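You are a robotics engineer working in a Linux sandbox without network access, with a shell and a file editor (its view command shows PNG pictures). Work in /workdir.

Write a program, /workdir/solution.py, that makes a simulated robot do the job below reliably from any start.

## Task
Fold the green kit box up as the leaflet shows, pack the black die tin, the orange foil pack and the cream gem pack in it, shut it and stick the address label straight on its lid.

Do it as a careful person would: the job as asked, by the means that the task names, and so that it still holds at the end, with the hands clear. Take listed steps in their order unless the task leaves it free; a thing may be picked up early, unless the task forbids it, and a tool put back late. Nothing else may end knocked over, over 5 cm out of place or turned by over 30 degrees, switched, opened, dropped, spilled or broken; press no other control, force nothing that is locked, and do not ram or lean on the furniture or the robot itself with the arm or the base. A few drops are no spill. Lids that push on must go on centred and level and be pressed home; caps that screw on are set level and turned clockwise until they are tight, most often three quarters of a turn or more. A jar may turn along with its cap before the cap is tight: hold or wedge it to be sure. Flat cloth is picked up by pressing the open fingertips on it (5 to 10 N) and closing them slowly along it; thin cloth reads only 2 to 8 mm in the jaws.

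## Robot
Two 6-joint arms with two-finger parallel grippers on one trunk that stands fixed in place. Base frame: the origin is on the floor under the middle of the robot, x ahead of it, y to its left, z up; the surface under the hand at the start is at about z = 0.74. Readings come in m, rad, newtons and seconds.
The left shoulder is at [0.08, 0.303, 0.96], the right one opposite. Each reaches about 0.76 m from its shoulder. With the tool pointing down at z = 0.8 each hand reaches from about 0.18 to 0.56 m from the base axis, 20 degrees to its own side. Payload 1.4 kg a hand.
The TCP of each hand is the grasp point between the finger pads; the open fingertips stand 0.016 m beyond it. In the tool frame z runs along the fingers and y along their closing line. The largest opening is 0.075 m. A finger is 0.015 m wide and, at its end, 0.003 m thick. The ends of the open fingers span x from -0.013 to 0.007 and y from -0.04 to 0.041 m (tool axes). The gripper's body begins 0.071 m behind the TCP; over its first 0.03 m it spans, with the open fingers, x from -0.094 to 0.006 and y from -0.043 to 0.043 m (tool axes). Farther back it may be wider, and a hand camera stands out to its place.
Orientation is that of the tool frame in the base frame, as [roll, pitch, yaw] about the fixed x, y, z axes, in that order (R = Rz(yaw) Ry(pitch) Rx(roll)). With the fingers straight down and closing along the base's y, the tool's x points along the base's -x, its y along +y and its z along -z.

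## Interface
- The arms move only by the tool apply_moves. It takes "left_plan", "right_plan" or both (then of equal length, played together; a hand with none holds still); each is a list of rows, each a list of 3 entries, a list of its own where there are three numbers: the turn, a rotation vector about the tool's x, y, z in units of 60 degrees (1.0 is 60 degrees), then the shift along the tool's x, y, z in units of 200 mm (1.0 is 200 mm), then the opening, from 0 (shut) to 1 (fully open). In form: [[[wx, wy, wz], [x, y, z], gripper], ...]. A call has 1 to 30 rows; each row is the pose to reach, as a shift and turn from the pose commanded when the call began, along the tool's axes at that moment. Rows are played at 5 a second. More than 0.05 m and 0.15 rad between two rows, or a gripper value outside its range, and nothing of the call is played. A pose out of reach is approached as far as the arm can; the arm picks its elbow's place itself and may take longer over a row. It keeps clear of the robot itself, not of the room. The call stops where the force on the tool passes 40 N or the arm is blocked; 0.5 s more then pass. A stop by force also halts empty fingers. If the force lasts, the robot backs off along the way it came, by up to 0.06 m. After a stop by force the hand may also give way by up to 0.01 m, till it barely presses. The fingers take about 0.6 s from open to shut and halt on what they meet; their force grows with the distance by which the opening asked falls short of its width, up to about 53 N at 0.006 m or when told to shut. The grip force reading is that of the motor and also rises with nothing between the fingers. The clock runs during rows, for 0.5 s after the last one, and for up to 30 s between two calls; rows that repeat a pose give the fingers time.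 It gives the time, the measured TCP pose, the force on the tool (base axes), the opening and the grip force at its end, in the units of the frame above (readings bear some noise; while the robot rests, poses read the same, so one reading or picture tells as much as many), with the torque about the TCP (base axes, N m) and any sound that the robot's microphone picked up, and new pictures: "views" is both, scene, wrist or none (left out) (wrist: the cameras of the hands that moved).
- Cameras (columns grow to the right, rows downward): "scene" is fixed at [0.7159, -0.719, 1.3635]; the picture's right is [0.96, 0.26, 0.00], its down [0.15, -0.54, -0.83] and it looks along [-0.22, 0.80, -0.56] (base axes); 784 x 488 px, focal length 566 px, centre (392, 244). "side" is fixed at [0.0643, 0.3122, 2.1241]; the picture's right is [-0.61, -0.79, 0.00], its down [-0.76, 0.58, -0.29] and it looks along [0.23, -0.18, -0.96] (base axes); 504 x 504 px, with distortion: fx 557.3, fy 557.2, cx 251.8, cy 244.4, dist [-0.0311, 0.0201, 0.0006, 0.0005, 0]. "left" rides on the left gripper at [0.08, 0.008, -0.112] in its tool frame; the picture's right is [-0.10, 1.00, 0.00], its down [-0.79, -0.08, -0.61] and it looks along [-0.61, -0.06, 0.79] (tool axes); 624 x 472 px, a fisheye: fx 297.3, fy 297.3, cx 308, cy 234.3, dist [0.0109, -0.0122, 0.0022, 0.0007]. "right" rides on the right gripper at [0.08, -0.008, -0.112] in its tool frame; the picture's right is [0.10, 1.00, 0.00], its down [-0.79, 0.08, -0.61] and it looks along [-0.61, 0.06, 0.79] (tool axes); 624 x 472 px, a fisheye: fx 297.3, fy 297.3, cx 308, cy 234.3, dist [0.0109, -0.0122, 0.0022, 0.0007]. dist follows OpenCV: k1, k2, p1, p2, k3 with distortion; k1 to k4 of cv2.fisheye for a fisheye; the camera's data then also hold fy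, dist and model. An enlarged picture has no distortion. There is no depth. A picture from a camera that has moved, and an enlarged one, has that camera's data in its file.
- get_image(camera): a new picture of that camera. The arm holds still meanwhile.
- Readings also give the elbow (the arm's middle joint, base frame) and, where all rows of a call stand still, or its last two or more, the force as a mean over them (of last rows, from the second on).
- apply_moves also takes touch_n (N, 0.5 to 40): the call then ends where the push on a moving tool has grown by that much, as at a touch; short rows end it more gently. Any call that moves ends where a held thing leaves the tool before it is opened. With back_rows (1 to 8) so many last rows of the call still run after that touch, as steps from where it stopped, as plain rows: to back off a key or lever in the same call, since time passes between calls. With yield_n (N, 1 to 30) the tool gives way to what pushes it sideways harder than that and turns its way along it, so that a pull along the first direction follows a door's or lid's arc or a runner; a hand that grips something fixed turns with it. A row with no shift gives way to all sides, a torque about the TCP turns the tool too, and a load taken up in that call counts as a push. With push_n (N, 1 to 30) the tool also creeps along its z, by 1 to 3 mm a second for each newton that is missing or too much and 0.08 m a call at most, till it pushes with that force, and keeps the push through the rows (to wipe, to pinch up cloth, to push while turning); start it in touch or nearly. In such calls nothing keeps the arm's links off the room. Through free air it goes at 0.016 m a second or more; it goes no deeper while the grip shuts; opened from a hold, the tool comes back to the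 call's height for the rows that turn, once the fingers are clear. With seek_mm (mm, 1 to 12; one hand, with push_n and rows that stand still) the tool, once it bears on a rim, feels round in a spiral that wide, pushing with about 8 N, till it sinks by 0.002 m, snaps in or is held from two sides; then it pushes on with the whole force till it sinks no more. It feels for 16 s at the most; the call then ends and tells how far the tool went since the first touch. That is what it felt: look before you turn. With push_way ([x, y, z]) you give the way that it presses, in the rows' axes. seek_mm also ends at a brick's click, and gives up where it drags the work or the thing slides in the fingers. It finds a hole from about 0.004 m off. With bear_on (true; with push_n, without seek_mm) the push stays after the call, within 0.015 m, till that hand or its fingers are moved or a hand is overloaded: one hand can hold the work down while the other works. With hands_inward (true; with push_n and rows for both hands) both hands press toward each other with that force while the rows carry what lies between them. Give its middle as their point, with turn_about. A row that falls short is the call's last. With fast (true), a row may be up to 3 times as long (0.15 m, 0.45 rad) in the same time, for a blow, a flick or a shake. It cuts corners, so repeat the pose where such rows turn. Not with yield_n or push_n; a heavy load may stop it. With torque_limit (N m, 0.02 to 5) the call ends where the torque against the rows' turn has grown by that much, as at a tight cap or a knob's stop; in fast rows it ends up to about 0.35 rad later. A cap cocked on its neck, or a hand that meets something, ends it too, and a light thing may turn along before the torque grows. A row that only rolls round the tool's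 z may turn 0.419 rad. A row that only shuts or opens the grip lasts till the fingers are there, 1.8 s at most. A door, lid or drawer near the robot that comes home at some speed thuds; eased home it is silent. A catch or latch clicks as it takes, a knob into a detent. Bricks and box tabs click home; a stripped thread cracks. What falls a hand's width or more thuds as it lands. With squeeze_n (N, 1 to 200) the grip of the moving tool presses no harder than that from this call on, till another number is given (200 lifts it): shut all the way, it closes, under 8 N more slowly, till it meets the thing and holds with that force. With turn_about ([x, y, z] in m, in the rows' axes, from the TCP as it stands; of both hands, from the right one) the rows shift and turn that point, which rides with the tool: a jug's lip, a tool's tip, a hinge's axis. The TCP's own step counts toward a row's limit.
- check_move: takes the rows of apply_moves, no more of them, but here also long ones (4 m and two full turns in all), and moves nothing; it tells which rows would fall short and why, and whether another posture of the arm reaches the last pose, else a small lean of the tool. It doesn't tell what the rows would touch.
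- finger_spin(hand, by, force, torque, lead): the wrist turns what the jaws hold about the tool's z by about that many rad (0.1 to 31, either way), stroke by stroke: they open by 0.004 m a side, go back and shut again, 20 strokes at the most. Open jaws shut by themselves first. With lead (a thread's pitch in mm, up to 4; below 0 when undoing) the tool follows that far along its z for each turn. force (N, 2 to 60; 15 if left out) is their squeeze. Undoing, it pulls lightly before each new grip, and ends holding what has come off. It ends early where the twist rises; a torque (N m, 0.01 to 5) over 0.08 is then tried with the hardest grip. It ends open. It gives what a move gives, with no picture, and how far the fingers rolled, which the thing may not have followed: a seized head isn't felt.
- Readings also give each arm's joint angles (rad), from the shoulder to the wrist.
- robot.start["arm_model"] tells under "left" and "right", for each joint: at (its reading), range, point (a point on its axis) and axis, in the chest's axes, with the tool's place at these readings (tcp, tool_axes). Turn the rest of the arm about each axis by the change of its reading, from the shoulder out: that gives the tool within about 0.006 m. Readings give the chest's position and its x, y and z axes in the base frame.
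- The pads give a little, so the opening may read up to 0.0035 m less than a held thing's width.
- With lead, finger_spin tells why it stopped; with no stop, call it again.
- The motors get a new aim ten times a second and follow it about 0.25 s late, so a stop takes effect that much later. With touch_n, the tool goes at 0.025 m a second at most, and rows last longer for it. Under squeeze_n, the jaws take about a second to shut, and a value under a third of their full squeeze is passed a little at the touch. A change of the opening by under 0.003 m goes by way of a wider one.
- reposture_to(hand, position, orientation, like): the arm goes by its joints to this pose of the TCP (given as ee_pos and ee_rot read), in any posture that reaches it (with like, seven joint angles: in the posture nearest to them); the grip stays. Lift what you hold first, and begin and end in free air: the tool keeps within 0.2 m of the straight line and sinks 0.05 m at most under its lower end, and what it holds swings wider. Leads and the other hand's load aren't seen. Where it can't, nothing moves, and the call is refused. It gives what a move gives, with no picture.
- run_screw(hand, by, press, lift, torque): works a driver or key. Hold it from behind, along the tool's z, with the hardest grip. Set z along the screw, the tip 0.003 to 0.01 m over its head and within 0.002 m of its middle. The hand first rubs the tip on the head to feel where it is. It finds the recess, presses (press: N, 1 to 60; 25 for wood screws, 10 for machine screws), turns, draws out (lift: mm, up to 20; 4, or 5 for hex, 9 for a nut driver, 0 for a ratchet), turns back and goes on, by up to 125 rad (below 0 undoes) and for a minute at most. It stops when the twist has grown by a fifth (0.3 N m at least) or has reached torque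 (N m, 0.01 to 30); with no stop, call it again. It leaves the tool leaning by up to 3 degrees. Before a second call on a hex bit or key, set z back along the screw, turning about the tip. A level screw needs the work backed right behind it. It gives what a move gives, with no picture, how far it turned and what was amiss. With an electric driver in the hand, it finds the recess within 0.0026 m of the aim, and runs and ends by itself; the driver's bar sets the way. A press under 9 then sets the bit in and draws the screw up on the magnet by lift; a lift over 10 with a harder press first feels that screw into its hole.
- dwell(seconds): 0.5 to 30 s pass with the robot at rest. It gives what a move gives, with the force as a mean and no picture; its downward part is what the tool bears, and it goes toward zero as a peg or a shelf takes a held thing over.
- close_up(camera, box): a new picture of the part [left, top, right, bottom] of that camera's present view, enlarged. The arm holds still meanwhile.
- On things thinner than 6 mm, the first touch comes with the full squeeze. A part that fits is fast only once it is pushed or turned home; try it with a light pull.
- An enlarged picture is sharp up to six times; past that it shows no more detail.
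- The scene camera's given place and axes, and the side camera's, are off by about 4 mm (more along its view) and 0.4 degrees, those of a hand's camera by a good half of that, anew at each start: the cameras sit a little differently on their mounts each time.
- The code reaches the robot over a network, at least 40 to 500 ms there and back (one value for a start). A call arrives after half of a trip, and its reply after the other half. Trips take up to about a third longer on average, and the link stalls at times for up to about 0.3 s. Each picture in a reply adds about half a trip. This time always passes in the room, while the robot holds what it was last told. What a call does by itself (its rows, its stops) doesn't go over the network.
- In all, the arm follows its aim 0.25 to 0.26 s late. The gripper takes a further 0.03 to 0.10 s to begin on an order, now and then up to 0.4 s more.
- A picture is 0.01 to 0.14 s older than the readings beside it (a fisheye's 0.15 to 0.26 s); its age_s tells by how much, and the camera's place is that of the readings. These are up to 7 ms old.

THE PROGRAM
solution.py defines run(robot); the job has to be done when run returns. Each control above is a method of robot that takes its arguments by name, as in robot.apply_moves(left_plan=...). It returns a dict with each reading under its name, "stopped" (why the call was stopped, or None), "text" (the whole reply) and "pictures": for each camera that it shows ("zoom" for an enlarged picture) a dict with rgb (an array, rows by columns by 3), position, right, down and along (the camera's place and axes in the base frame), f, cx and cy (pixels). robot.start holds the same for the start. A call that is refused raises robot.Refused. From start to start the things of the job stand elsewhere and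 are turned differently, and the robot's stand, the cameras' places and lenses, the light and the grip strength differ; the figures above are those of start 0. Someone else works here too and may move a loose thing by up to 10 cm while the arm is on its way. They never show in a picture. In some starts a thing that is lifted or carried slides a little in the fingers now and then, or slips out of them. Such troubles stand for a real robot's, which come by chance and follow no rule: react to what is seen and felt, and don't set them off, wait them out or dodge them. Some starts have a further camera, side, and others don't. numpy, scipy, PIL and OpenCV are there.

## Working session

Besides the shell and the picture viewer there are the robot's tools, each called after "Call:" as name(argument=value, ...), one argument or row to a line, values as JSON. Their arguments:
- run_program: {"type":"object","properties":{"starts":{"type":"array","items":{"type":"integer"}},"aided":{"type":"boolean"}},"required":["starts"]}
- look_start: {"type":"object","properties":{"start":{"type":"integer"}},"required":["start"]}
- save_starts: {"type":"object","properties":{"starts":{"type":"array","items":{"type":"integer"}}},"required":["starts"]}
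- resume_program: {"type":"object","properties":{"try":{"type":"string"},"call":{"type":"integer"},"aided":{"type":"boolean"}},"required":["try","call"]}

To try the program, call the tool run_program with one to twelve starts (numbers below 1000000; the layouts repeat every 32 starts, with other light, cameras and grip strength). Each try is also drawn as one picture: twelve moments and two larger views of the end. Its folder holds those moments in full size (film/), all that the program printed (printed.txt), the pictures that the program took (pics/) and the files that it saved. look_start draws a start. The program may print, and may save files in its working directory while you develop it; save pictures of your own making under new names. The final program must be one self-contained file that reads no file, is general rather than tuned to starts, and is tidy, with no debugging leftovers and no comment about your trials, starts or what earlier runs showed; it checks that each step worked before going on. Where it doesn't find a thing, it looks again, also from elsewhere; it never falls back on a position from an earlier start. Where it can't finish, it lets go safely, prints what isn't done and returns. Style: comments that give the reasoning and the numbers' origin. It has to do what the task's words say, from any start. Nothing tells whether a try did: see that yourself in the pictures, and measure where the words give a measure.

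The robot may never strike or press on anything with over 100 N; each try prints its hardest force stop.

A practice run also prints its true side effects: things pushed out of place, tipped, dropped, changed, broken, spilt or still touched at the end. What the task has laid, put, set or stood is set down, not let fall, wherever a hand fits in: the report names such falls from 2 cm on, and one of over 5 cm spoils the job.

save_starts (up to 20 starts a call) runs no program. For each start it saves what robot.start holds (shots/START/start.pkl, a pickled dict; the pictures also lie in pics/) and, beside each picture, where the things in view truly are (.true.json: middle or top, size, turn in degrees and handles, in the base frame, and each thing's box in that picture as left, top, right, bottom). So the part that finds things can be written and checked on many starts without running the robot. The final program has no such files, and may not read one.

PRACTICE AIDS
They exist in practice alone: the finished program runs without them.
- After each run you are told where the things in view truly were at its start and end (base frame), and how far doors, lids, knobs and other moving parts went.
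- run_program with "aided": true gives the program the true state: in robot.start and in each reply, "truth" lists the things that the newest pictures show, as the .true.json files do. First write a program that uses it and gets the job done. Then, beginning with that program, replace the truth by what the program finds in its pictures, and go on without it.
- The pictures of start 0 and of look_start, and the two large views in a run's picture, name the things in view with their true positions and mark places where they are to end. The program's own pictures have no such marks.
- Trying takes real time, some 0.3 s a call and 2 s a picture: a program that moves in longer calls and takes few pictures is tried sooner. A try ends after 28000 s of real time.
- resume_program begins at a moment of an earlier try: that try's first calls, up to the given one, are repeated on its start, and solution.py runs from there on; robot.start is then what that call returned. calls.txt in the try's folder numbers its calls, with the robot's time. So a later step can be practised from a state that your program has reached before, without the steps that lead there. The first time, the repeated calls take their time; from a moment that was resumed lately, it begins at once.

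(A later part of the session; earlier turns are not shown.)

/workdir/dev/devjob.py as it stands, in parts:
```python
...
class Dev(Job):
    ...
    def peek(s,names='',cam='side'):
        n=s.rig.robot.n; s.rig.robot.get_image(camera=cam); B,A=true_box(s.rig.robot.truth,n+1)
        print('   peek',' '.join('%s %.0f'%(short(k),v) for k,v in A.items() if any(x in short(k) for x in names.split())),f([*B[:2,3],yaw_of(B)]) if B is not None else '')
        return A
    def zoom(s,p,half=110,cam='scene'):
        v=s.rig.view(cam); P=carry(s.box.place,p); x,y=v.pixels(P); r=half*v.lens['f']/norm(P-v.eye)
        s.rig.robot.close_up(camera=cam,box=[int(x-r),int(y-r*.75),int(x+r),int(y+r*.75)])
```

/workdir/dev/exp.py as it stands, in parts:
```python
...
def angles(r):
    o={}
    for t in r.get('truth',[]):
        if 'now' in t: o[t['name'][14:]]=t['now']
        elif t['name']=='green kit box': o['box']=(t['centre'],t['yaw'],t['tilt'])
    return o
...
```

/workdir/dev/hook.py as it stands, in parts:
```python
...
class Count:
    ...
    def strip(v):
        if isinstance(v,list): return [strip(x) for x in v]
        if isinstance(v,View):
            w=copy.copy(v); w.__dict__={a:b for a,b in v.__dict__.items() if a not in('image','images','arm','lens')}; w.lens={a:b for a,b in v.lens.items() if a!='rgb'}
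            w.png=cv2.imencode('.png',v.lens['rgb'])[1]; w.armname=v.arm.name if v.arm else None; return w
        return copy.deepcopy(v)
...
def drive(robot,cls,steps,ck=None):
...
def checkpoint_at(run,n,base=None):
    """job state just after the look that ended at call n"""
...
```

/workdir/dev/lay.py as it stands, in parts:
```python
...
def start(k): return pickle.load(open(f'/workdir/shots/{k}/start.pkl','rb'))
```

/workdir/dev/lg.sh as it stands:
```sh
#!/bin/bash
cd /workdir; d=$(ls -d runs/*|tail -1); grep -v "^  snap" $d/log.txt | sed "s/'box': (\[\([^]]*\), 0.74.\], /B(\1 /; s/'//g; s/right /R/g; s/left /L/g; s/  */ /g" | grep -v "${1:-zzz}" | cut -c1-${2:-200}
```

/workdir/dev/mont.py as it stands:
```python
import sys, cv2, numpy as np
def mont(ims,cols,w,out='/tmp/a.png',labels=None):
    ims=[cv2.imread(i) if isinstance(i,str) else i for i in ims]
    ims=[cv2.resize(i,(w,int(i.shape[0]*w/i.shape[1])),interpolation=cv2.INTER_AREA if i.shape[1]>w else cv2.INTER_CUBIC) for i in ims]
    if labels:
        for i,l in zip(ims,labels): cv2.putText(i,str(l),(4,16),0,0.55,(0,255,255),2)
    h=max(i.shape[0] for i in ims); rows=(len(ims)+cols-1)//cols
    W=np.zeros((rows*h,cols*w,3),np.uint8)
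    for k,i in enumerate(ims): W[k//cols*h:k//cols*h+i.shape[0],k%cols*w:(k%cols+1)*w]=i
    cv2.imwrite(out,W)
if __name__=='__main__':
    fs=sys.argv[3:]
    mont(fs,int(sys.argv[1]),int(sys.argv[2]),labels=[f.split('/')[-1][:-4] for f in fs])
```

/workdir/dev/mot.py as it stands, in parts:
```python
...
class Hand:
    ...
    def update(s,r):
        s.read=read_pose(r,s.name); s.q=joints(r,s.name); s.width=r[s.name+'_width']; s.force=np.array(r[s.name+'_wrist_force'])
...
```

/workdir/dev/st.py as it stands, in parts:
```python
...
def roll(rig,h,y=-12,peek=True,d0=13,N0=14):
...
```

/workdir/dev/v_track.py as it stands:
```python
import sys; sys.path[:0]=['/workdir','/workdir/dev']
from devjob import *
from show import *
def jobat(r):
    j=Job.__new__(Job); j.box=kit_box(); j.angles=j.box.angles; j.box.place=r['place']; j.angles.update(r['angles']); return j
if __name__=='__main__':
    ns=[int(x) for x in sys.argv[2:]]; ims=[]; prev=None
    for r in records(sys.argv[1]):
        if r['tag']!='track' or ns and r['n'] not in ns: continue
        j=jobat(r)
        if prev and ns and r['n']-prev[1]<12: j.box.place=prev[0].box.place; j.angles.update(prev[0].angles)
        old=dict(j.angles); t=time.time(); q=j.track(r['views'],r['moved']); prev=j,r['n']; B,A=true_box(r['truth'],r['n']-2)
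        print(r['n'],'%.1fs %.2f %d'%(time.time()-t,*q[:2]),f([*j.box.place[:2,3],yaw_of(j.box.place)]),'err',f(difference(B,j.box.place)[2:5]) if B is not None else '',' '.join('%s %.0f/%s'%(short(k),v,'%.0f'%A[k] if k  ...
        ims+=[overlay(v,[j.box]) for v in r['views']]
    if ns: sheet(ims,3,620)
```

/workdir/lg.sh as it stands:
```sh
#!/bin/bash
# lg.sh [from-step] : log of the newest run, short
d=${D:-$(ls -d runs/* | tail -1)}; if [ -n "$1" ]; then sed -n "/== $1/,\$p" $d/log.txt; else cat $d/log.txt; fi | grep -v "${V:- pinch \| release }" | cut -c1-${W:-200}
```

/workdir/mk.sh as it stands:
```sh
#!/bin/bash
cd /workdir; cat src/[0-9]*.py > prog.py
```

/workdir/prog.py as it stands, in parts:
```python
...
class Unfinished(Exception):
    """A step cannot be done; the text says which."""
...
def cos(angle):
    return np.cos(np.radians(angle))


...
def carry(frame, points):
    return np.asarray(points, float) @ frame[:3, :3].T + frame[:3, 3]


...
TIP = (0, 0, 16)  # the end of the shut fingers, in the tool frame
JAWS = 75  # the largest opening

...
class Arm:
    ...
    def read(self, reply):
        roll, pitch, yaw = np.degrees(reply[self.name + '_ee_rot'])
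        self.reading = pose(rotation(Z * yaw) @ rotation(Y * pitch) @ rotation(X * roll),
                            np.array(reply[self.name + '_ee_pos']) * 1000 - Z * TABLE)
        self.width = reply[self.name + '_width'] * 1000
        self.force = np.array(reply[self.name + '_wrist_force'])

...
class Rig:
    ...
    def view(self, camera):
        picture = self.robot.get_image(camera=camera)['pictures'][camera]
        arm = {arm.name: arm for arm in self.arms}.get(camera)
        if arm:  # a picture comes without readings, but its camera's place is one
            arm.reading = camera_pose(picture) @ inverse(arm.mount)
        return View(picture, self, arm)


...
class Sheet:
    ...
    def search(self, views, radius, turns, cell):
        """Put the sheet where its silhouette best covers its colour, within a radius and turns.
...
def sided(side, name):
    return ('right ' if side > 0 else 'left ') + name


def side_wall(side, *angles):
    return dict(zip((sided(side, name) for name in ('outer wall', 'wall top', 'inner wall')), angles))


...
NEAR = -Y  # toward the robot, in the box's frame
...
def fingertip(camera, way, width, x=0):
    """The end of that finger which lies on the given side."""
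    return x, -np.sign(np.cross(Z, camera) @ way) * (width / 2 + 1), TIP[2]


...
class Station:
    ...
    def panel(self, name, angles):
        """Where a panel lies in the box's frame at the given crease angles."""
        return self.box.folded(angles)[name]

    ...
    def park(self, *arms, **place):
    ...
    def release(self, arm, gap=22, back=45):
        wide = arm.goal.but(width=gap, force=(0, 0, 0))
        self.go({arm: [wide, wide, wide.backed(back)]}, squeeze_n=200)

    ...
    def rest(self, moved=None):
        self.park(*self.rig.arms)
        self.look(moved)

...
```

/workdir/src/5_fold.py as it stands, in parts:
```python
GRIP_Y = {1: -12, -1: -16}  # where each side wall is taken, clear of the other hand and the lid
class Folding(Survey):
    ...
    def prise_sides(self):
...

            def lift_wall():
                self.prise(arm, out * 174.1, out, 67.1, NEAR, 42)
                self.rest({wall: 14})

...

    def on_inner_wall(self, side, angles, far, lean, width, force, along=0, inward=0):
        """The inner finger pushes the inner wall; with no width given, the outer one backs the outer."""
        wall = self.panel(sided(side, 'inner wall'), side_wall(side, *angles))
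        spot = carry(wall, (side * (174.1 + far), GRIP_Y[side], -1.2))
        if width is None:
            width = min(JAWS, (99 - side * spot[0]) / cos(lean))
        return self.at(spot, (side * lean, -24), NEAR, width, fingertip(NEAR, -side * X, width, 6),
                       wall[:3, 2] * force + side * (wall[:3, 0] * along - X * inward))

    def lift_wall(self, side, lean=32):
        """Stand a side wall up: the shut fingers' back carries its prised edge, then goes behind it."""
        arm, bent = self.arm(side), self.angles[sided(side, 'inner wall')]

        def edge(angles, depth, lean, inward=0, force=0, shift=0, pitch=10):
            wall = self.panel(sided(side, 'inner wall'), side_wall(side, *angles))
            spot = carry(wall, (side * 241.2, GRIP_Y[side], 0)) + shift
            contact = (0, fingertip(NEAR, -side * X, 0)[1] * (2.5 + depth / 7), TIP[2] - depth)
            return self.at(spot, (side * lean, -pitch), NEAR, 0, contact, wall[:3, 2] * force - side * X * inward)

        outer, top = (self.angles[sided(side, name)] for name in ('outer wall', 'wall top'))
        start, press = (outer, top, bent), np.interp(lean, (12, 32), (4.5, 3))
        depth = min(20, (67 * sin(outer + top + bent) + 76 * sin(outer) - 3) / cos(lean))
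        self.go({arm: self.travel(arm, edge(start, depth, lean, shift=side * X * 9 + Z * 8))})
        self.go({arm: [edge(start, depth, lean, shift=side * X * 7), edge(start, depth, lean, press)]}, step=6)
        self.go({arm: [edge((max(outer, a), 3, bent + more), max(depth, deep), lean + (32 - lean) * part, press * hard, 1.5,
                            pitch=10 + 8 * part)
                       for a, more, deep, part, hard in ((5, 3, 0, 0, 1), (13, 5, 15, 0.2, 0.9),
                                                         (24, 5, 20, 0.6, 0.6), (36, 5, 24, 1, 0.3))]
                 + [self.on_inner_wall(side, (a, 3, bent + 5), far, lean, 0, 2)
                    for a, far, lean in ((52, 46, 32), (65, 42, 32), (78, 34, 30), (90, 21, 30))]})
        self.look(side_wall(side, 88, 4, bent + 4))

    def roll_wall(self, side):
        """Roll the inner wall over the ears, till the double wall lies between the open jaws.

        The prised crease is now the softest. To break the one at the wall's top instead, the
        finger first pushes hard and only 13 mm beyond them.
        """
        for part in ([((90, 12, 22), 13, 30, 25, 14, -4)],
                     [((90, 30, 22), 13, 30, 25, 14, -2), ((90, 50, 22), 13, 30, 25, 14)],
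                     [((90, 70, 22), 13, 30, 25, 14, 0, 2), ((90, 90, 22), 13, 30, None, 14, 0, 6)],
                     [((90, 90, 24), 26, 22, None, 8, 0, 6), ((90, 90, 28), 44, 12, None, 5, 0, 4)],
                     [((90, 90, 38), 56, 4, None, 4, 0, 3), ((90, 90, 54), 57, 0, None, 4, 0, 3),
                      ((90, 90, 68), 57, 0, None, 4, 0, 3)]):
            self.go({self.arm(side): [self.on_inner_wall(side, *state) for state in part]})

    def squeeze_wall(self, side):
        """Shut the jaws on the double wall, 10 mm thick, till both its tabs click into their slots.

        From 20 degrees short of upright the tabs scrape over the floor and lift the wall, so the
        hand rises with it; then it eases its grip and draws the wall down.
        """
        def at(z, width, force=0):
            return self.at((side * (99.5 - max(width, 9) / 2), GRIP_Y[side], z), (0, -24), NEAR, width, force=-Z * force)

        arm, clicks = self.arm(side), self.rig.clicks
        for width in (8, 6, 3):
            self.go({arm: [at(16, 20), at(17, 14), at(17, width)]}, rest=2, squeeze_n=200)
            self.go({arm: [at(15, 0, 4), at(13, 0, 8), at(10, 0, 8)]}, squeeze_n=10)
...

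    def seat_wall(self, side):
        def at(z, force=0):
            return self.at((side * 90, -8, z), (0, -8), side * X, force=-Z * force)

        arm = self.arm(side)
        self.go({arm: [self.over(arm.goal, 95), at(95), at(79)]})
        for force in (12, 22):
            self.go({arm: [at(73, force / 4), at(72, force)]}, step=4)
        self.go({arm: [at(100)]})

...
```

Call:
resume_program(
  try="runs/065_start0",
  call=227,
  aided=true,
)

```text
start 0: the program ran to its end; ended at 435 s after 46 calls; force stops 1, the hardest at 46 N; side effects: kit box front is still touched; kit box left side is still touched; kit box left roll is still touched; kit box left inner is still touched; picture: runs/066_start0/film.png
truly, at the start (base frame, m): green kit box middle [0.503, 0.025, 0.741], turned 60.0 degrees; black die tin middle [0.539, 0.431, 0.757], turned -96.0 degrees; green kit box inside top [0.5, 0.027, 0.743], turned 60.0 degrees; orange foil pack middle [0.446, 0.447, 0.758], turned -100.0 degrees; cream gem pack middle [0.357, 0.462, 0.757], turned -103.0 degrees; address label middle [0.499, -0.299, 0.815], turned -83.0 degrees; green kit box right lid wing middle [0.393, 0.217, 0.741], turned to 0.0 degrees (shut 90.0, open 0.0); kit goods board middle [0.446, 0.447, 0.744], turned -100.0 degrees; green kit box tuck flap middle [0.259, 0.164, 0.741], turned to -0.0 degrees (shut 90.0, open 0.0); green kit box right back ear middle [0.482, 0.178, 0.741], turned to 0.0 degrees (shut 90.0, open 0.0); green kit box lid middle [0.338, 0.119, 0.741], turned to 0.0 degrees (shut 90.0, open 0.0); label feeder middle [0.537, -0.294, 0.777], turned -83.0 degrees; green kit box left inner wall middle [0.4, -0.156, 0.741], turned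 to 0.0 degrees (shut 90.0, open 0.0); green kit box back wall middle [0.419, 0.072, 0.741], turned to -0.0 degrees (shut 90.0, open 0.0); green kit box left wall top middle [0.418, -0.124, 0.741], turned to 0.0 degrees (shut 90.0, open 0.0); green kit box right inner wall middle [0.606, 0.205, 0.741], turned to 0.0 degrees (shut 90.0, open 0.0)
truly, at the end (base frame, m): green kit box middle [0.39, 0.104, 0.741], turned -92.0 degrees; black die tin middle [0.539, 0.431, 0.757], turned -96.0 degrees; green kit box inside top [0.394, 0.104, 0.743], turned -92.0 degrees; orange foil pack middle [0.446, 0.447, 0.758], turned -100.0 degrees; cream gem pack middle [0.357, 0.462, 0.757], turned -103.0 degrees; address label middle [0.499, -0.299, 0.815], turned -83.0 degrees; green kit box left wall top middle [0.394, 0.2, 0.814], turned to 21.4 degrees (shut 90.0, open 0.0); green kit box left inner wall middle [0.392, 0.167, 0.828], turned to 47.7 degrees (shut 90.0, open 0.0); green kit box left front ear middle [0.358, 0.191, 0.775], turned to 109.9 degrees (shut 90.0, open 0.0); green kit box left outer wall middle [0.394, 0.202, 0.776], turned to 90.9 degrees (shut 90.0, open 0.0); green kit box front wall middle [0.328, 0.107, 0.776], turned to 89.5 degrees (shut 90.0, open 0.0); green kit box right wall top middle [0.386, 0.009, 0.811], turned to 83.6 degrees (shut 90.0, open 0.0); green kit box right inner wall middle [0.386, 0.013, 0.777], turned to 95.7 degrees (shut 90.0, open 0.0); green kit box right outer wall middle [0.385, 0.006, 0.776], turned to 89.6 degrees (shut 90.0, open 0.0); green kit box left back ear middle [0.431, 0.195, 0.777], turned to 96.1 degrees (shut 90.0, open 0.0); green kit box right back ear middle [0.423, 0.008, 0.778], turned to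 89.9 degrees (shut 90.0, open 0.0)
truly, parts that move: green kit box right lid wing turns from 90 (shut) to 0 (open) degrees: 0 at the start, 0 to 0.4 on the way, 0.4 at the end; green kit box tuck flap turns from 90 (shut) to 0 (open) degrees: -0 at the start, -0 to -0 on the way, -0 at the end; green kit box right back ear turns from 90 (shut) to 0 (open) degrees: 0 at the start, 0 to 148.4 on the way, 89.9 at the end; green kit box lid turns from 90 (shut) to 0 (open) degrees: 0 at the start, 0 to 0.1 on the way, 0.1 at the end; green kit box left inner wall turns from 90 (shut) to 0 (open) degrees: 0 at the start, 0 to 50.9 on the way, 47.7 at the end; green kit box back wall turns from 90 (shut) to 0 (open) degrees: -0 at the start, -0 to 87.5 on the way, 83.7 at the end; green kit box left wall top turns from 90 (shut) to 0 (open) degrees: 0 at the start, -0.6 to 21.7 on the way, 21.4 at the end; green kit box right inner wall turns from 90 (shut) to 0 (open) degrees: 0 at the start, 0 to 101.2 on the way, 95.7 at the end
```

```bash
cd /workdir && ./lg.sh
```

```text
  . 228 roll_wall R (92,-12,89) e(-5.4,-5.3,0.1) r1 F(2,-1,4) w25.0
  . 229 roll_wall R (82,-12,81) e(-0.5,-5.3,-2.4) r1 F(0,0,9) w25.3
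  . 230 roll_wall R (79,-12,68) e(4.1,-5,-5.4) r1 F(-0,0,8) w24.1
  . 231 roll_wall R (52,-12,52) e(-1.3,-2.2,0.3) r1 F(3,-3,2) w48.5
  . 232 roll_wall R (68,-12,19) e(-1.2,0.6,1.2) r0 F(-0,-0,4) w31.6
  . 233 squeeze_wall R (95,-12,17) e(-3.2,5.5,2.4) r1 F(-3,2,4) w8.8
   peek Router 90 Rwalltop 79 Rinner 101 (388,105,-92)
  . 235 squeeze_wall R (95,-12,10) e(-2.3,4.4,6.2) r1 F(1,-1,22) w8.8
   peek Router 90 Rwalltop 79 Rinner 101 (388,105,-92)
  ! 237 ['heard: click, click']
  . 237 squeeze_wall R (88,-12,16) e(1.3,1,-1.9) r0 F(0,-0,-2) w21.8
   peek Router 90 Rwalltop 80 Rinner 99 (388,105,-92)
  . 239 squeeze_wall R (95,-12,17) e(-2.4,1.2,-1.7) r1 F(-5,2,-1) w8.7
   peek Router 90 Rwalltop 81 Rinner 99 (388,105,-92)
  . 241 squeeze_wall R (95,-12,10) e(-1.8,0,2.3) r0 F(2,-2,12) w8.7
   peek Router 90 Rwalltop 81 Rinner 99 (388,105,-92)
  . 247 seat_wall R (90,-8,79) e(-0.6,-0.6,2.8) r1 F(-0,-1,2) w0.0
   peek Router 90 Rwalltop 81 Rinner 98 (388,105,-92)
  . 249 seat_wall R (90,-8,72) e(0.7,-3,-1.7) r1 F(1,-1,11) w0.0
   peek Router 90 Rwalltop 81 Rinner 98 (388,105,-92)
  . 251 seat_wall R (90,-8,72) e(0.9,-3.6,-3) r1 F(-2,1,20) w0.0
   peek Router 90 Rwalltop 83 Rinner 96 (388,105,-92)
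  . 253 seat_wall R (90,-8,100) e(-0,-0.7,-3.1) r1 F(3,-1,-2) w0.0
   peek Router 90 Rwalltop 84 Rinner 96 (388,105,-92)
 look 258 0.68 1313 (387,91,-94) err (-1.9,14,-0.8) front 90/86 back 84/? Router 91/90 Rwalltop 92/84 Rinner 94/96 Lbackear 86/?
== exp call 258 t 415
  . 261 hold_front R (45,-61,47) e(2.4,0.2,-1.9) r1 F(1,1,9) w2.6
 look 264 0.75 1188 (386,89,-94) err (-1.7,16,-2.3) front 90/90 Rwalltop 93/84
  . 265 lift_wall L (-249,-16,24) e(-0.8,-0,0.5) r1 F(0,-1,1) w0.0
  . 266 lift_wall L (-240,-16,16) e(-3.3,-1,-1.3) r1 F(-5,-2,2) w0.0
  . 267 lift_wall L (-93,-16,98) e(5.7,-0.2,2.8) r2 F(-1,-2,4) w0.0
 look 270 0.72 1079 (386,88,-94) err (-2.1,17,-2.5) Rwalltop 92/84 Lfrontear 85/89 Lbackear 85/89 Louter 81/86 Lwalltop 19/9 Linner 36/35
  . 271 roll_wall L (-92,-16,89) e(11,-8.5,1.7) r3 F(-0,2,4) w25.2
  . 272 roll_wall L (-82,-16,81) e(2.9,-8.2,0.4) r2 F(-8,-1,19) w25.2
  ! 273 ['stopped in row 2 (left hand): the force on the tool passed its limit at 46 N (the readings are from after the stop); the commanded pose is now the measured one']
  STOP roll_wall 1343 Blocked('stopped in row 2 (left hand): the force on the tool passed its limit at 46 N (the readings are from after the stop); the commanded pose is no
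  . 273 roll_wall L (-79,-16,68) e(2.2,-7.5,16) r3 F(-5,-4,13) w28.2
FAILED Blocked('stopped in row 2 (left hand): the force on the tool passed its limit at 46 N (the readings are from after the stop); the commanded pose is now the measured one') ['lock_left:1398', 'lo
== failed call 273 t 435
```

```bash
cd /workdir && cat > solution.py <<'E'
import sys; sys.path[:0]=['/workdir','/workdir/dev']
from devjob import *
class D(Dev):
    def exp(s):
        s.zoom((-95,0,60),90,'side'); s.rig.view('left'); s.rig.view('right'); s.peek('front back Louter Lwalltop Linner'); raise Unfinished()
def run(robot): drive(robot,D,['exp'],'/workdir/runs/066_start0/failed.pkl')
E
python dev/v_track.py runs/066_start0 270; cp /tmp/a.png /tmp/b.png
```

```text
270 0.6s 0.72 1079 (386,88,-94) err (-2.1,17,-2.5) Rwalltop 92/84 Lfrontear 85/89 Lbackear 85/89 Louter 81/86 Lwalltop 19/9 Linner 36/35
```

Call:
resume_program(
  try="runs/066_start0",
  call=273,
  aided=true,
)

```text
start 0: the program ran to its end; ended at 436 s after 5 calls; force stops 1, the hardest at 46 N; side effects: kit box front is still touched; kit box left side is still touched; kit box left roll is still touched; kit box left inner is still touched; picture: runs/067_start0/film.png
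truly, at the start (base frame, m): green kit box middle [0.503, 0.025, 0.741], turned 60.0 degrees; black die tin middle [0.539, 0.431, 0.757], turned -96.0 degrees; green kit box inside top [0.5, 0.027, 0.743], turned 60.0 degrees; orange foil pack middle [0.446, 0.447, 0.758], turned -100.0 degrees; cream gem pack middle [0.357, 0.462, 0.757], turned -103.0 degrees; address label middle [0.499, -0.299, 0.815], turned -83.0 degrees; green kit box right lid wing middle [0.393, 0.217, 0.741], turned to 0.0 degrees (shut 90.0, open 0.0); kit goods board middle [0.446, 0.447, 0.744], turned -100.0 degrees; green kit box tuck flap middle [0.259, 0.164, 0.741], turned to -0.0 degrees (shut 90.0, open 0.0); green kit box right back ear middle [0.482, 0.178, 0.741], turned to 0.0 degrees (shut 90.0, open 0.0); green kit box lid middle [0.338, 0.119, 0.741], turned to 0.0 degrees (shut 90.0, open 0.0); label feeder middle [0.537, -0.294, 0.777], turned -83.0 degrees; green kit box left inner wall middle [0.4, -0.156, 0.741], turned to 0.0 degrees (shut 90.0, open 0.0); green kit box back wall middle [0.419, 0.072, 0.741], turned to -0.0 degrees (shut 90.0, open 0.0); green kit box left wall top middle [0.418, -0.124, 0.741], turned to 0.0 degrees (shut 90.0, open 0.0); green kit box right inner wall middle [0.606, 0.205, 0.741], turned to 0.0 degrees (shut 90.0, open 0.0)
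truly, at the end (base frame, m): green kit box middle [0.39, 0.104, 0.741], turned -92.0 degrees; black die tin middle [0.539, 0.431, 0.757], turned -96.0 degrees; green kit box inside top [0.394, 0.104, 0.743], turned -92.0 degrees; orange foil pack middle [0.446, 0.447, 0.758], turned -100.0 degrees; cream gem pack middle [0.357, 0.462, 0.757], turned -103.0 degrees; address label middle [0.499, -0.299, 0.815], turned -83.0 degrees; green kit box left wall top middle [0.394, 0.2, 0.814], turned to 21.1 degrees (shut 90.0, open 0.0); green kit box left inner wall middle [0.392, 0.167, 0.828], turned to 48.6 degrees (shut 90.0, open 0.0); green kit box left front ear middle [0.358, 0.191, 0.775], turned to 109.9 degrees (shut 90.0, open 0.0); green kit box left outer wall middle [0.394, 0.202, 0.776], turned to 90.9 degrees (shut 90.0, open 0.0); green kit box front wall middle [0.328, 0.107, 0.776], turned to 89.5 degrees (shut 90.0, open 0.0); green kit box right wall top middle [0.386, 0.009, 0.811], turned to 83.6 degrees (shut 90.0, open 0.0); green kit box right inner wall middle [0.386, 0.013, 0.777], turned to 95.7 degrees (shut 90.0, open 0.0); green kit box right outer wall middle [0.385, 0.006, 0.776], turned to 89.6 degrees (shut 90.0, open 0.0); green kit box left back ear middle [0.432, 0.194, 0.777], turned to 96.1 degrees (shut 90.0, open 0.0); green kit box right back ear middle [0.423, 0.008, 0.778], turned to 89.9 degrees (shut 90.0, open 0.0)
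truly, parts that move: green kit box right lid wing turns from 90 (shut) to 0 (open) degrees: 0 at the start, 0 to 0.4 on the way, 0.4 at the end; green kit box tuck flap turns from 90 (shut) to 0 (open) degrees: -0 at the start, -0 to -0 on the way, -0 at the end; green kit box right back ear turns from 90 (shut) to 0 (open) degrees: 0 at the start, 0 to 90 on the way, 89.9 at the end; green kit box lid turns from 90 (shut) to 0 (open) degrees: 0 at the start, 0 to 0.1 on the way, 0.1 at the end; green kit box left inner wall turns from 90 (shut) to 0 (open) degrees: 0 at the start, 0 to 50.9 on the way, 48.6 at the end; green kit box back wall turns from 90 (shut) to 0 (open) degrees: -0 at the start, -0 to 87.5 on the way, 83.7 at the end; green kit box left wall top turns from 90 (shut) to 0 (open) degrees: 0 at the start, -0.5 to 21.7 on the way, 21.1 at the end; green kit box right inner wall turns from 90 (shut) to 0 (open) degrees: 0 at the start, 0 to 101.2 on the way, 95.7 at the end
```

```bash
cd /workdir && ./lg.sh; P=runs/067_start0/pics; python dev/mont.py 3 620 $(ls $P/*zoom.png | tail -1) $(ls $P/*left.png | tail -1) $(ls $P/*right.png | tail -1)
```

```text
  ! 275 ['6.90 times; it has an f, cx and cy of its own']
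   peek Linner 49 Lwalltop 21 Louter 91 Rbackear 90 Lbackear 96 Lfrontear 110 front 90 back 84 (390,104,-92)
FAILED Unfinished() ['exp:5']
== failed call 278 t 0
```

View /tmp/a.png

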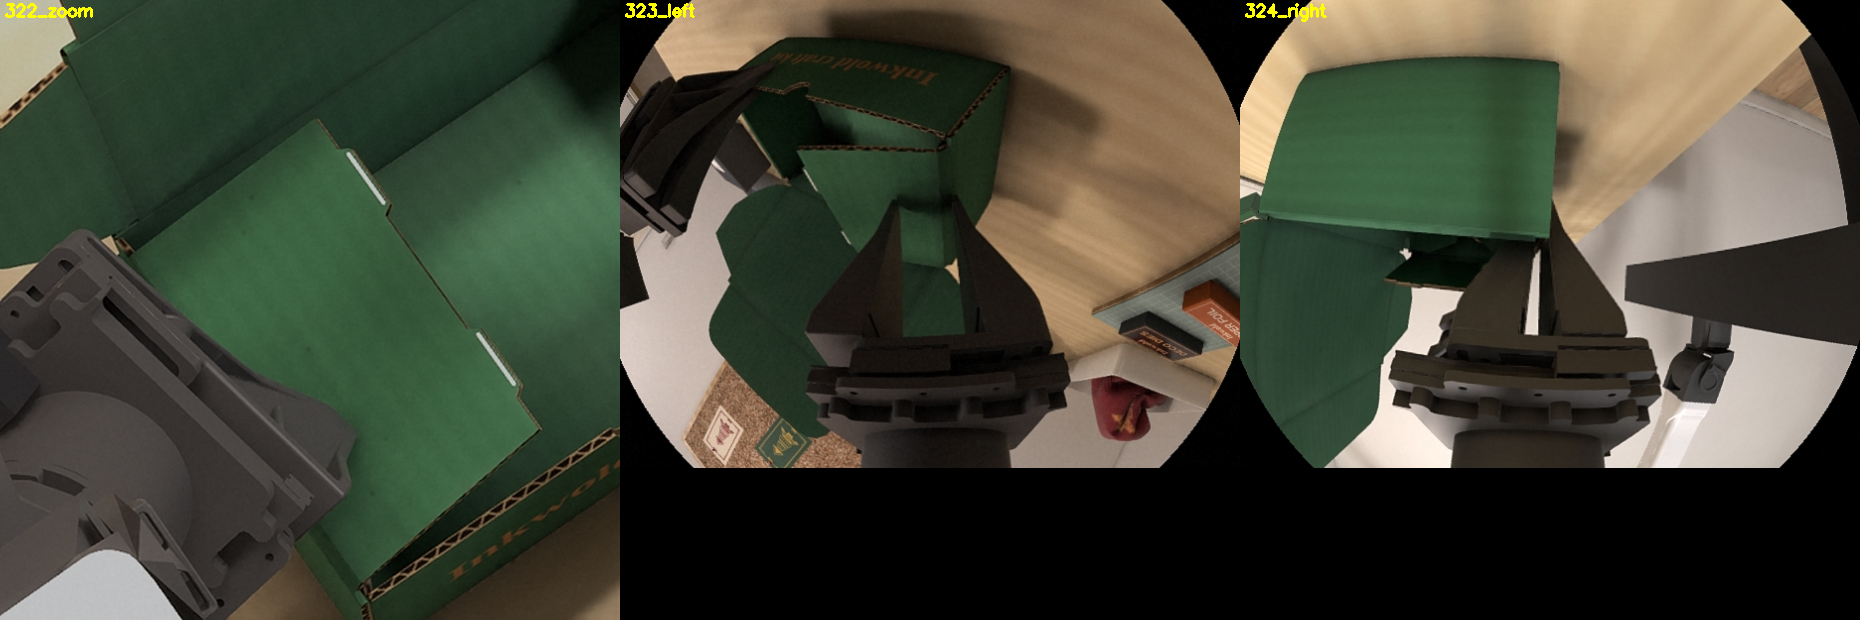

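```bash
cd /workdir
python - <<'E'
p='src/5_fold.py'; s=open(p).read()
a=s.index("    def on_inner_wall"); b=s.index("    def lift_wall")
s=s[:a]+'''    def on_inner_wall(self, side, angles, far, lean, force, outside=None):
        """The inner fingertip pushes the inner wall; the outer one, if at all, stands at that x."""
        wall = self.panel(sided(side, 'inner wall'), side_wall(side, *angles))
        spot = carry(wall, (side * (174.1 + far), GRIP_Y[side], -1.2))
        width = min(JAWS, (outside - side * spot[0]) / cos(lean)) if outside else 0
        return self.at(spot, (side * lean, -24), NEAR, width, fingertip(NEAR, -side * X, width, 6), wall[:3, 2] * force)

'''+s[b:]
s=s.replace('''far, lean, 0, 2)
                    for a, far, lean in ((52, 46, 32), (65, 42, 32), (78, 34, 30), (90, 21, 30))]})''','''far, lean, 2)
                    for a, far, lean in ((52, 46, 32), (65, 42, 32), (78, 42, 30), (90, 42, 30))]})''')
a=s.index("    def roll_wall"); b=s.index("    def seat_wall")
s=s[:a]+'''    def roll_wall(self, side):
        """Roll the inner wall over the ears, till the double wall lies between the open jaws."""
        for part in ([((90, 8, 32), 43, 30, 2, 108), ((90, 10, 50), 44, 30, 3.5, 108), ((90, 12, 63), 45, 30, 3.5, 107)],
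                     [((90, 15, 75), 48, 25, 3.5, 102), ((90, 20, 85), 50, 18, 3.5, 100)],
                     [((90, 30, 90), 53, 10, 3.5, 99.5), ((90, 35, 100), 57, 3, 3.5, 99.5)],
                     [((90, 40, 110), 60, 0, 3.5, 99.5)]):
            self.go({self.arm(side): [self.on_inner_wall(side, *state) for state in part]})

    def squeeze_wall(self, side):
        """Shut the jaws on the double wall, 10 mm thick, till both its tabs click into their slots.

        The tabs scrape over the floor for the last 20 degrees. Only a push low down moves them,
        and they drop in once the grip eases.
        """
        def at(z, width, force=0):
            return self.at((side * (99.5 - max(width, 9) / 2), GRIP_Y[side], z), (0, -24), NEAR, width, force=-Z * force)

        arm, clicks = self.arm(side), self.rig.clicks
        for width in (8, 5, 0):
            self.go({arm: [at(17, 26), at(17, 18), at(17, 13), at(17, width)]}, rest=2, squeeze_n=200)
            self.go({arm: [at(14, width, 5), at(13, 13, 5), at(16, 22)]})
            if self.rig.clicks >= clicks + 2:
                break
        self.release(arm, 30, 75)

'''+s[b:]
open(p,'w').write(s)
E
./mk.sh; cat > solution.py <<'E'
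import sys; sys.path[:0]=['/workdir','/workdir/dev']
from devjob import *
class D(Dev):
    def go(s,paths,**k):
        n=sys._getframe(1).f_code.co_name; k['_frame']=sys._getframe(1)
        super().go(paths,**k)
        if n in('roll_wall','squeeze_wall','seat_wall'):
            x='R' if s.right in paths else 'L'; s.peek(f'{x}outer {x}walltop {x}inner {x}front {x}back')
    def exp(s):
        side=-1; a=s.arm(side); o=s.arm(-side)
        s.go({a:[s.on_inner_wall(side,(90,5,25),42,30,2)]})
        c=s.rig.clicks; s.roll_wall(side); s.squeeze_wall(side)
        if s.rig.clicks==c: raise Unfinished('no click')
        s.park(a); s.release(o,back=60); s.park(o); s.seat_wall(side)
        s.angles.update({sided(side, name): 90 for name in ('front ear', 'back ear')})
        s.rest({'front wall': 88, 'back wall': 86, **side_wall(side, 90, 90, 90)})
def run(robot): drive(robot,D,['exp'],'/workdir/ck/066_start0_270.pkl')
E
python -c "
import sys; sys.path[:0]=['dev']
from hook import *
checkpoint_at('/workdir/runs/066_start0',270)"
```

```text
Traceback (most recent call last):
  File "<string>", line 3, in <module>
    from hook import *
  File "/workdir/dev/hook.py", line 4, in <module>
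    import numpy as np, prog
  File "/workdir/prog.py", line 1310
    def lift_ear():
                   ^
IndentationError: unindent does not match any outer indentation level
```

Call:
resume_program(
  try="runs/066_start0",
  call=270,
  aided=true,
)

```text
start 0: the program crashed; ended at 431 s after 0 calls; force stops 0; side effects: kit box front is still touched; kit box left inner is still touched; picture: runs/068_start0/film.png
truly, at the start (base frame, m): green kit box middle [0.503, 0.025, 0.741], turned 60.0 degrees; black die tin middle [0.539, 0.431, 0.757], turned -96.0 degrees; green kit box inside top [0.5, 0.027, 0.743], turned 60.0 degrees; orange foil pack middle [0.446, 0.447, 0.758], turned -100.0 degrees; cream gem pack middle [0.357, 0.462, 0.757], turned -103.0 degrees; address label middle [0.499, -0.299, 0.815], turned -83.0 degrees; green kit box right lid wing middle [0.393, 0.217, 0.741], turned to 0.0 degrees (shut 90.0, open 0.0); kit goods board middle [0.446, 0.447, 0.744], turned -100.0 degrees; green kit box tuck flap middle [0.259, 0.164, 0.741], turned to -0.0 degrees (shut 90.0, open 0.0); green kit box right back ear middle [0.482, 0.178, 0.741], turned to 0.0 degrees (shut 90.0, open 0.0); green kit box lid middle [0.338, 0.119, 0.741], turned to 0.0 degrees (shut 90.0, open 0.0); label feeder middle [0.537, -0.294, 0.777], turned -83.0 degrees; green kit box left inner wall middle [0.4, -0.156, 0.741], turned to 0.0 degrees (shut 90.0, open 0.0); green kit box back wall middle [0.419, 0.072, 0.741], turned to -0.0 degrees (shut 90.0, open 0.0); green kit box left wall top middle [0.418, -0.124, 0.741], turned to 0.0 degrees (shut 90.0, open 0.0); green kit box right inner wall middle [0.606, 0.205, 0.741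], turned to 0.0 degrees (shut 90.0, open 0.0)
truly, at the end (base frame, m): green kit box middle [0.389, 0.105, 0.741], turned -92.0 degrees; black die tin middle [0.539, 0.431, 0.757], turned -96.0 degrees; green kit box inside top [0.393, 0.104, 0.743], turned -92.0 degrees; orange foil pack middle [0.446, 0.447, 0.758], turned -100.0 degrees; cream gem pack middle [0.357, 0.462, 0.757], turned -103.0 degrees; address label middle [0.499, -0.299, 0.815], turned -83.0 degrees; green kit box left inner wall middle [0.393, 0.185, 0.843], turned to 34.2 degrees (shut 90.0, open 0.0); green kit box left wall top middle [0.394, 0.207, 0.814], turned to 9.1 degrees (shut 90.0, open 0.0); green kit box right front ear middle [0.351, 0.011, 0.775], turned to 89.5 degrees (shut 90.0, open 0.0); green kit box front wall middle [0.328, 0.107, 0.776], turned to 89.7 degrees (shut 90.0, open 0.0); green kit box right wall top middle [0.385, 0.009, 0.811], turned to 83.6 degrees (shut 90.0, open 0.0); green kit box right inner wall middle [0.385, 0.013, 0.777], turned to 95.7 degrees (shut 90.0, open 0.0); green kit box right outer wall middle [0.385, 0.006, 0.776], turned to 89.6 degrees (shut 90.0, open 0.0); green kit box left outer wall middle [0.394, 0.205, 0.776], turned to 86.2 degrees (shut 90.0, open 0.0); green kit box left front ear middle [0.359, 0.201, 0.775], turned to 89.3 degrees (shut 90.0, open 0.0); green kit box left back ear middle [0.431, 0.198, 0.778], turned to 88.9 degrees (shut 90.0, open 0.0)
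truly, parts that move: green kit box right lid wing turns from 90 (shut) to 0 (open) degrees: 0 at the start, 0 to 0.4 on the way, 0.4 at the end; green kit box tuck flap turns from 90 (shut) to 0 (open) degrees: -0 at the start, -0 to -0 on the way, -0 at the end; green kit box right back ear turns from 90 (shut) to 0 (open) degrees: 0 at the start, 0 to 90 on the way, 89.9 at the end; green kit box lid turns from 90 (shut) to 0 (open) degrees: 0 at the start, 0 to 0.1 on the way, 0.1 at the end; green kit box left inner wall turns from 90 (shut) to 0 (open) degrees: 0 at the start, 0 to 40.2 on the way, 34.2 at the end; green kit box back wall turns from 90 (shut) to 0 (open) degrees: -0 at the start, -0 to 87.5 on the way, 83.7 at the end; green kit box left wall top turns from 90 (shut) to 0 (open) degrees: 0 at the start, -0.5 to 11.7 on the way, 9.1 at the end; green kit box right inner wall turns from 90 (shut) to 0 (open) degrees: 0 at the start, 0 to 101.2 on the way, 95.7 at the end
Traceback (most recent call last):
  File "solution.py", line 2, in <module>
    from devjob import *
  File "/workdir/dev/devjob.py", line 1, in <module>
    from hook import *
  File "/workdir/dev/hook.py", line 4, in <module>
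    import numpy as np, prog
  File "/workdir/prog.py", line 1310
    def lift_ear():
                   ^
IndentationError: unindent does not match any outer indentation level
```

```bash
cd /workdir && ./lg.sh
```

```text
cat: runs/068_start0/log.txt: No such file or directory
```

```bash
cd /workdir && python - <<'E'
p='src/5_fold.py'; s=open(p).read()
a=s.index("\n    def lift_wall():")+1; b=s.index("    def lift_wall(self")
s=s[:a]+s[b:]; open(p,'w').write(s)
E
cat > dev/ed.py <<'E'
"""edit helpers: method(file,name,text) replaces a whole method; sub(file,old,new) must match once"""
import re,glob
def path(n): return glob.glob(f'/workdir/src/{n}_*.py')[0]
def sub(n,old,new,count=1):
    p=path(n); s=open(p).read(); assert s.count(old)==count,(s.count(old),old); open(p,'w').write(s.replace(old,new))
def method(n,name,text):
    p=path(n); s=open(p).read(); m=re.search(rf'^    def {name}\(.*?(?=^    def |^    @|^\S|\Z)',s,re.S|re.M); assert m,name
    tail=re.search(r'\n*\Z',m[0])[0]
    open(p,'w').write(s[:m.start()]+(text.strip('\n')+tail if text else tail[2:])+s[m.end():])
E
./mk.sh; grep -c "def " src/5_fold.py; grep -n "^    def " src/5_fold.py | awk '{print $3}' | tr '\n' ' '; (git init -q . 2>/dev/null; printf 'runs\nshots\nck\npics\nstart0\n__pycache__\n' > .gitignore; git add -A >/dev/null; git -c user.name=a -c user.email=a@b commit -qm wip; git log --oneline | head -2); python -c "
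import sys; sys.path[:0]=['dev']
from hook import *
checkpoint_at('/workdir/runs/066_start0',270)"
```

```text
36
prise(self, hold_down(self, fold_over(self, fold_till(self, prise_sides(self): raise_front_wall(self): turn_in_ears(self): turn_front_ear(self, turn_back_ear(self, raise_back_wall(self): hold_front(self, on_inner_wall(self, lift_wall(self, roll_wall(self, squeeze_wall(self, seat_wall(self, lock_wall(self, lock_right(self): lock_left(self): bash: git: command not found
bash: git: command not found
bash: git: command not found
```

```bash
cd /workdir && rm -f .gitignore; cat > mk.sh <<'E'
#!/bin/bash
cd /workdir; cat src/[0-9]*.py > prog.py; mkdir -p bak; cp prog.py bak/$(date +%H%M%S).py; python -c "import prog"
E
./mk.sh
```

```text
(no output)
```

Call:
resume_program(
  try="runs/066_start0",
  call=270,
  aided=true,
)

```text
start 0: the program ran to its end; ended at 452 s after 22 calls; force stops 0; side effects: kit box front is still touched; kit box left inner is still touched; picture: runs/069_start0/film.png
truly, at the start (base frame, m): green kit box middle [0.503, 0.025, 0.741], turned 60.0 degrees; black die tin middle [0.539, 0.431, 0.757], turned -96.0 degrees; green kit box inside top [0.5, 0.027, 0.743], turned 60.0 degrees; orange foil pack middle [0.446, 0.447, 0.758], turned -100.0 degrees; cream gem pack middle [0.357, 0.462, 0.757], turned -103.0 degrees; address label middle [0.499, -0.299, 0.815], turned -83.0 degrees; green kit box right lid wing middle [0.393, 0.217, 0.741], turned to 0.0 degrees (shut 90.0, open 0.0); kit goods board middle [0.446, 0.447, 0.744], turned -100.0 degrees; green kit box tuck flap middle [0.259, 0.164, 0.741], turned to -0.0 degrees (shut 90.0, open 0.0); green kit box right back ear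 middle [0.482, 0.178, 0.741], turned to 0.0 degrees (shut 90.0, open 0.0); green kit box lid middle [0.338, 0.119, 0.741], turned to 0.0 degrees (shut 90.0, open 0.0); label feeder middle [0.537, -0.294, 0.777], turned -83.0 degrees; green kit box left inner wall middle [0.4, -0.156, 0.741], turned to 0.0 degrees (shut 90.0, open 0.0); green kit box back wall middle [0.419, 0.072, 0.741], turned to -0.0 degrees (shut 90.0, open 0.0); green kit box left wall top middle [0.418, -0.124, 0.741], turned to 0.0 degrees (shut 90.0, open 0.0); green kit box right inner wall middle [0.606, 0.205, 0.741], turned to 0.0 degrees (shut 90.0, open 0.0)
truly, at the end (base frame, m): green kit box middle [0.389, 0.104, 0.743], turned -92.0 degrees; black die tin middle [0.539, 0.431, 0.757], turned -96.0 degrees; green kit box inside top [0.393, 0.104, 0.744], turned -92.0 degrees; orange foil pack middle [0.446, 0.447, 0.758], turned -100.0 degrees; cream gem pack middle [0.357, 0.462, 0.757], turned -103.0 degrees; address label middle [0.499, -0.299, 0.815], turned -83.0 degrees; green kit box left inner wall middle [0.391, 0.198, 0.817], turned to 75.3 degrees (shut 90.0, open 0.0); green kit box front wall middle [0.327, 0.107, 0.776], turned to 91.1 degrees (shut 90.0, open 0.0); green kit box left front ear middle [0.359, 0.201, 0.775], turned to 88.5 degrees (shut 90.0, open 0.0); green kit box right wall top middle [0.384, 0.009, 0.812], turned to 83.6 degrees (shut 90.0, open 0.0); green kit box right inner wall middle [0.385, 0.013, 0.778], turned to 95.8 degrees (shut 90.0, open 0.0); green kit box left wall top middle [0.392, 0.232, 0.809], turned to 31.3 degrees (shut 90.0, open 0.0); green kit box right outer wall middle [0.384, 0.006, 0.777], turned to 89.6 degrees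 (shut 90.0, open 0.0); green kit box left outer wall middle [0.392, 0.218, 0.774], turned to 64.4 degrees (shut 90.0, open 0.0); green kit box right back ear middle [0.422, 0.008, 0.779], turned to 89.8 degrees (shut 90.0, open 0.0); green kit box left back ear middle [0.429, 0.2, 0.779], turned to 86.2 degrees (shut 90.0, open 0.0)
truly, parts that move: green kit box right lid wing turns from 90 (shut) to 0 (open) degrees: 0 at the start, 0 to 0 on the way, 0 at the end; green kit box tuck flap turns from 90 (shut) to 0 (open) degrees: -0 at the start, -0 to -0 on the way, -0 at the end; green kit box right back ear turns from 90 (shut) to 0 (open) degrees: 0 at the start, 0 to 89.9 on the way, 89.8 at the end; green kit box lid turns from 90 (shut) to 0 (open) degrees: 0 at the start, 0 to 0 on the way, 0 at the end; green kit box left inner wall turns from 90 (shut) to 0 (open) degrees: 0 at the start, 0 to 137 on the way, 75.3 at the end; green kit box back wall turns from 90 (shut) to 0 (open) degrees: -0 at the start, -0 to -0 on the way, -0 at the end; green kit box left wall top turns from 90 (shut) to 0 (open) degrees: 0 at the start, 0 to 57.9 on the way, 31.3 at the end; green kit box right inner wall turns from 90 (shut) to 0 (open) degrees: 0 at the start, 0 to 95.8 on the way, 95.8 at the end
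```

```bash
cd /workdir && ./lg.sh
```

```text
  . 271 exp L (-79,-16,115) e(0.8,-1.5,-1.6) r0 F(-1,0,-1) w0.0
  . 272 roll_wall L (-54,-16,91) e(1.4,-1.4,-1) r0 F(-0,-1,4) w61.5
   peek Linner 60 Lwalltop 15 Louter 90 Lbackear 90 Lfrontear 90 (389,105,-92)
  . 274 roll_wall L (-47,-16,66) e(-3.4,-1.3,-2) r1 F(-1,-2,3) w55.8
   peek Linner 93 Lwalltop 14 Louter 90 Lbackear 90 Lfrontear 90 (389,105,-92)
  . 276 roll_wall L (-52,-16,38) e(-5.8,-1.5,-1.9) r2 F(-1,-3,2) w44.9
   peek Linner 126 Lwalltop 9 Louter 88 Lbackear 89 Lfrontear 89 (389,105,-92)
  . 278 roll_wall L (-62,-16,25) e(-4.4,-1.6,-0.3) r1 F(1,-1,3) w37.6
   peek Linner 137 Lwalltop 11 Louter 90 Lbackear 90 Lfrontear 90 (389,105,-92)
  . 280 squeeze_wall L (-95,-16,17) e(-2.3,4.3,2.9) r2 F(-1,1,5) w8.3
   peek Linner 122 Lwalltop 58 Louter 90 Lbackear 90 Lfrontear 90 (389,104,-92)
  . 282 squeeze_wall L (-88,-16,16) e(-2.2,-0.7,-1.4) r0 F(-2,2,-0) w22.4
   peek Linner 121 Lwalltop 46 Louter 90 Lbackear 90 Lfrontear 90 (389,104,-92)
  . 284 squeeze_wall L (-95,-16,17) e(-1.9,-1,-1.5) r1 F(-1,2,-0) w8.3
   peek Linner 122 Lwalltop 58 Louter 90 Lbackear 90 Lfrontear 90 (389,104,-92)
  . 286 squeeze_wall L (-88,-16,16) e(-1,-1.2,-1.3) r1 F(-2,1,0) w24.3
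   peek Linner 122 Lwalltop 47 Louter 90 Lbackear 90 Lfrontear 90 (389,104,-92)
  . 288 squeeze_wall L (-95,-16,17) e(-2.3,-0.6,-2) r1 F(-0,-0,0) w8.3
   peek Linner 123 Lwalltop 57 Louter 90 Lbackear 90 Lfrontear 90 (389,104,-92)
  . 290 squeeze_wall L (-88,-16,16) e(-2,-2.5,-1.6) r0 F(-1,0,0) w22.3
   peek Linner 120 Lwalltop 48 Louter 90 Lbackear 90 Lfrontear 90 (389,104,-92)
FAILED Unfinished('no click') ['exp:13']
== failed call 292 t 452
```

```bash
cd /workdir
python - <<'E'
import sys; sys.path[:0]=['dev']
from ed import *
method(5,'squeeze_wall','''
    def squeeze_wall(self, side):
        """Shut the jaws low on the double wall, 10 mm thick, and press its tabs into their slots.

        Pitched by 42 degrees, the hand bears on the wall's top with its palm.
        """
        def at(z, width, force=0):
            return self.at((side * (99.5 - max(width, 9) / 2), -36, 72 + z), (0, -42), NEAR, width, PALM, -Z * force)

        arm, clicks = self.arm(side), self.rig.clicks
        self.go({arm: [at(16, 34), at(12, 22), at(10, 13), at(10, 9)]}, rest=2, squeeze_n=200)
        for width in (7, 3):
            self.go({arm: [at(4, 12), at(1, 12, 8), at(0, 12, 18)]}, step=4)
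            self.go({arm: [at(0, width, 18)]}, rest=2)
            self.go({arm: [at(0, 15, 18)]}, rest=2)
            if self.rig.clicks >= clicks + 2:
                break
        self.release(arm, 26, 100)
''')
sub(2,"JAWS = 75 ","PALM = (6, 0, -71)  # the edge of the hand's body, between the fingers' roots\nJAWS = 75 ")
s=open('solution.py').read(); s=s.replace("s.park(o); s.seat_wall(side)","s.park(o)"); open('solution.py','w').write(s)
E
./mk.sh
```

```text
(no output)
```

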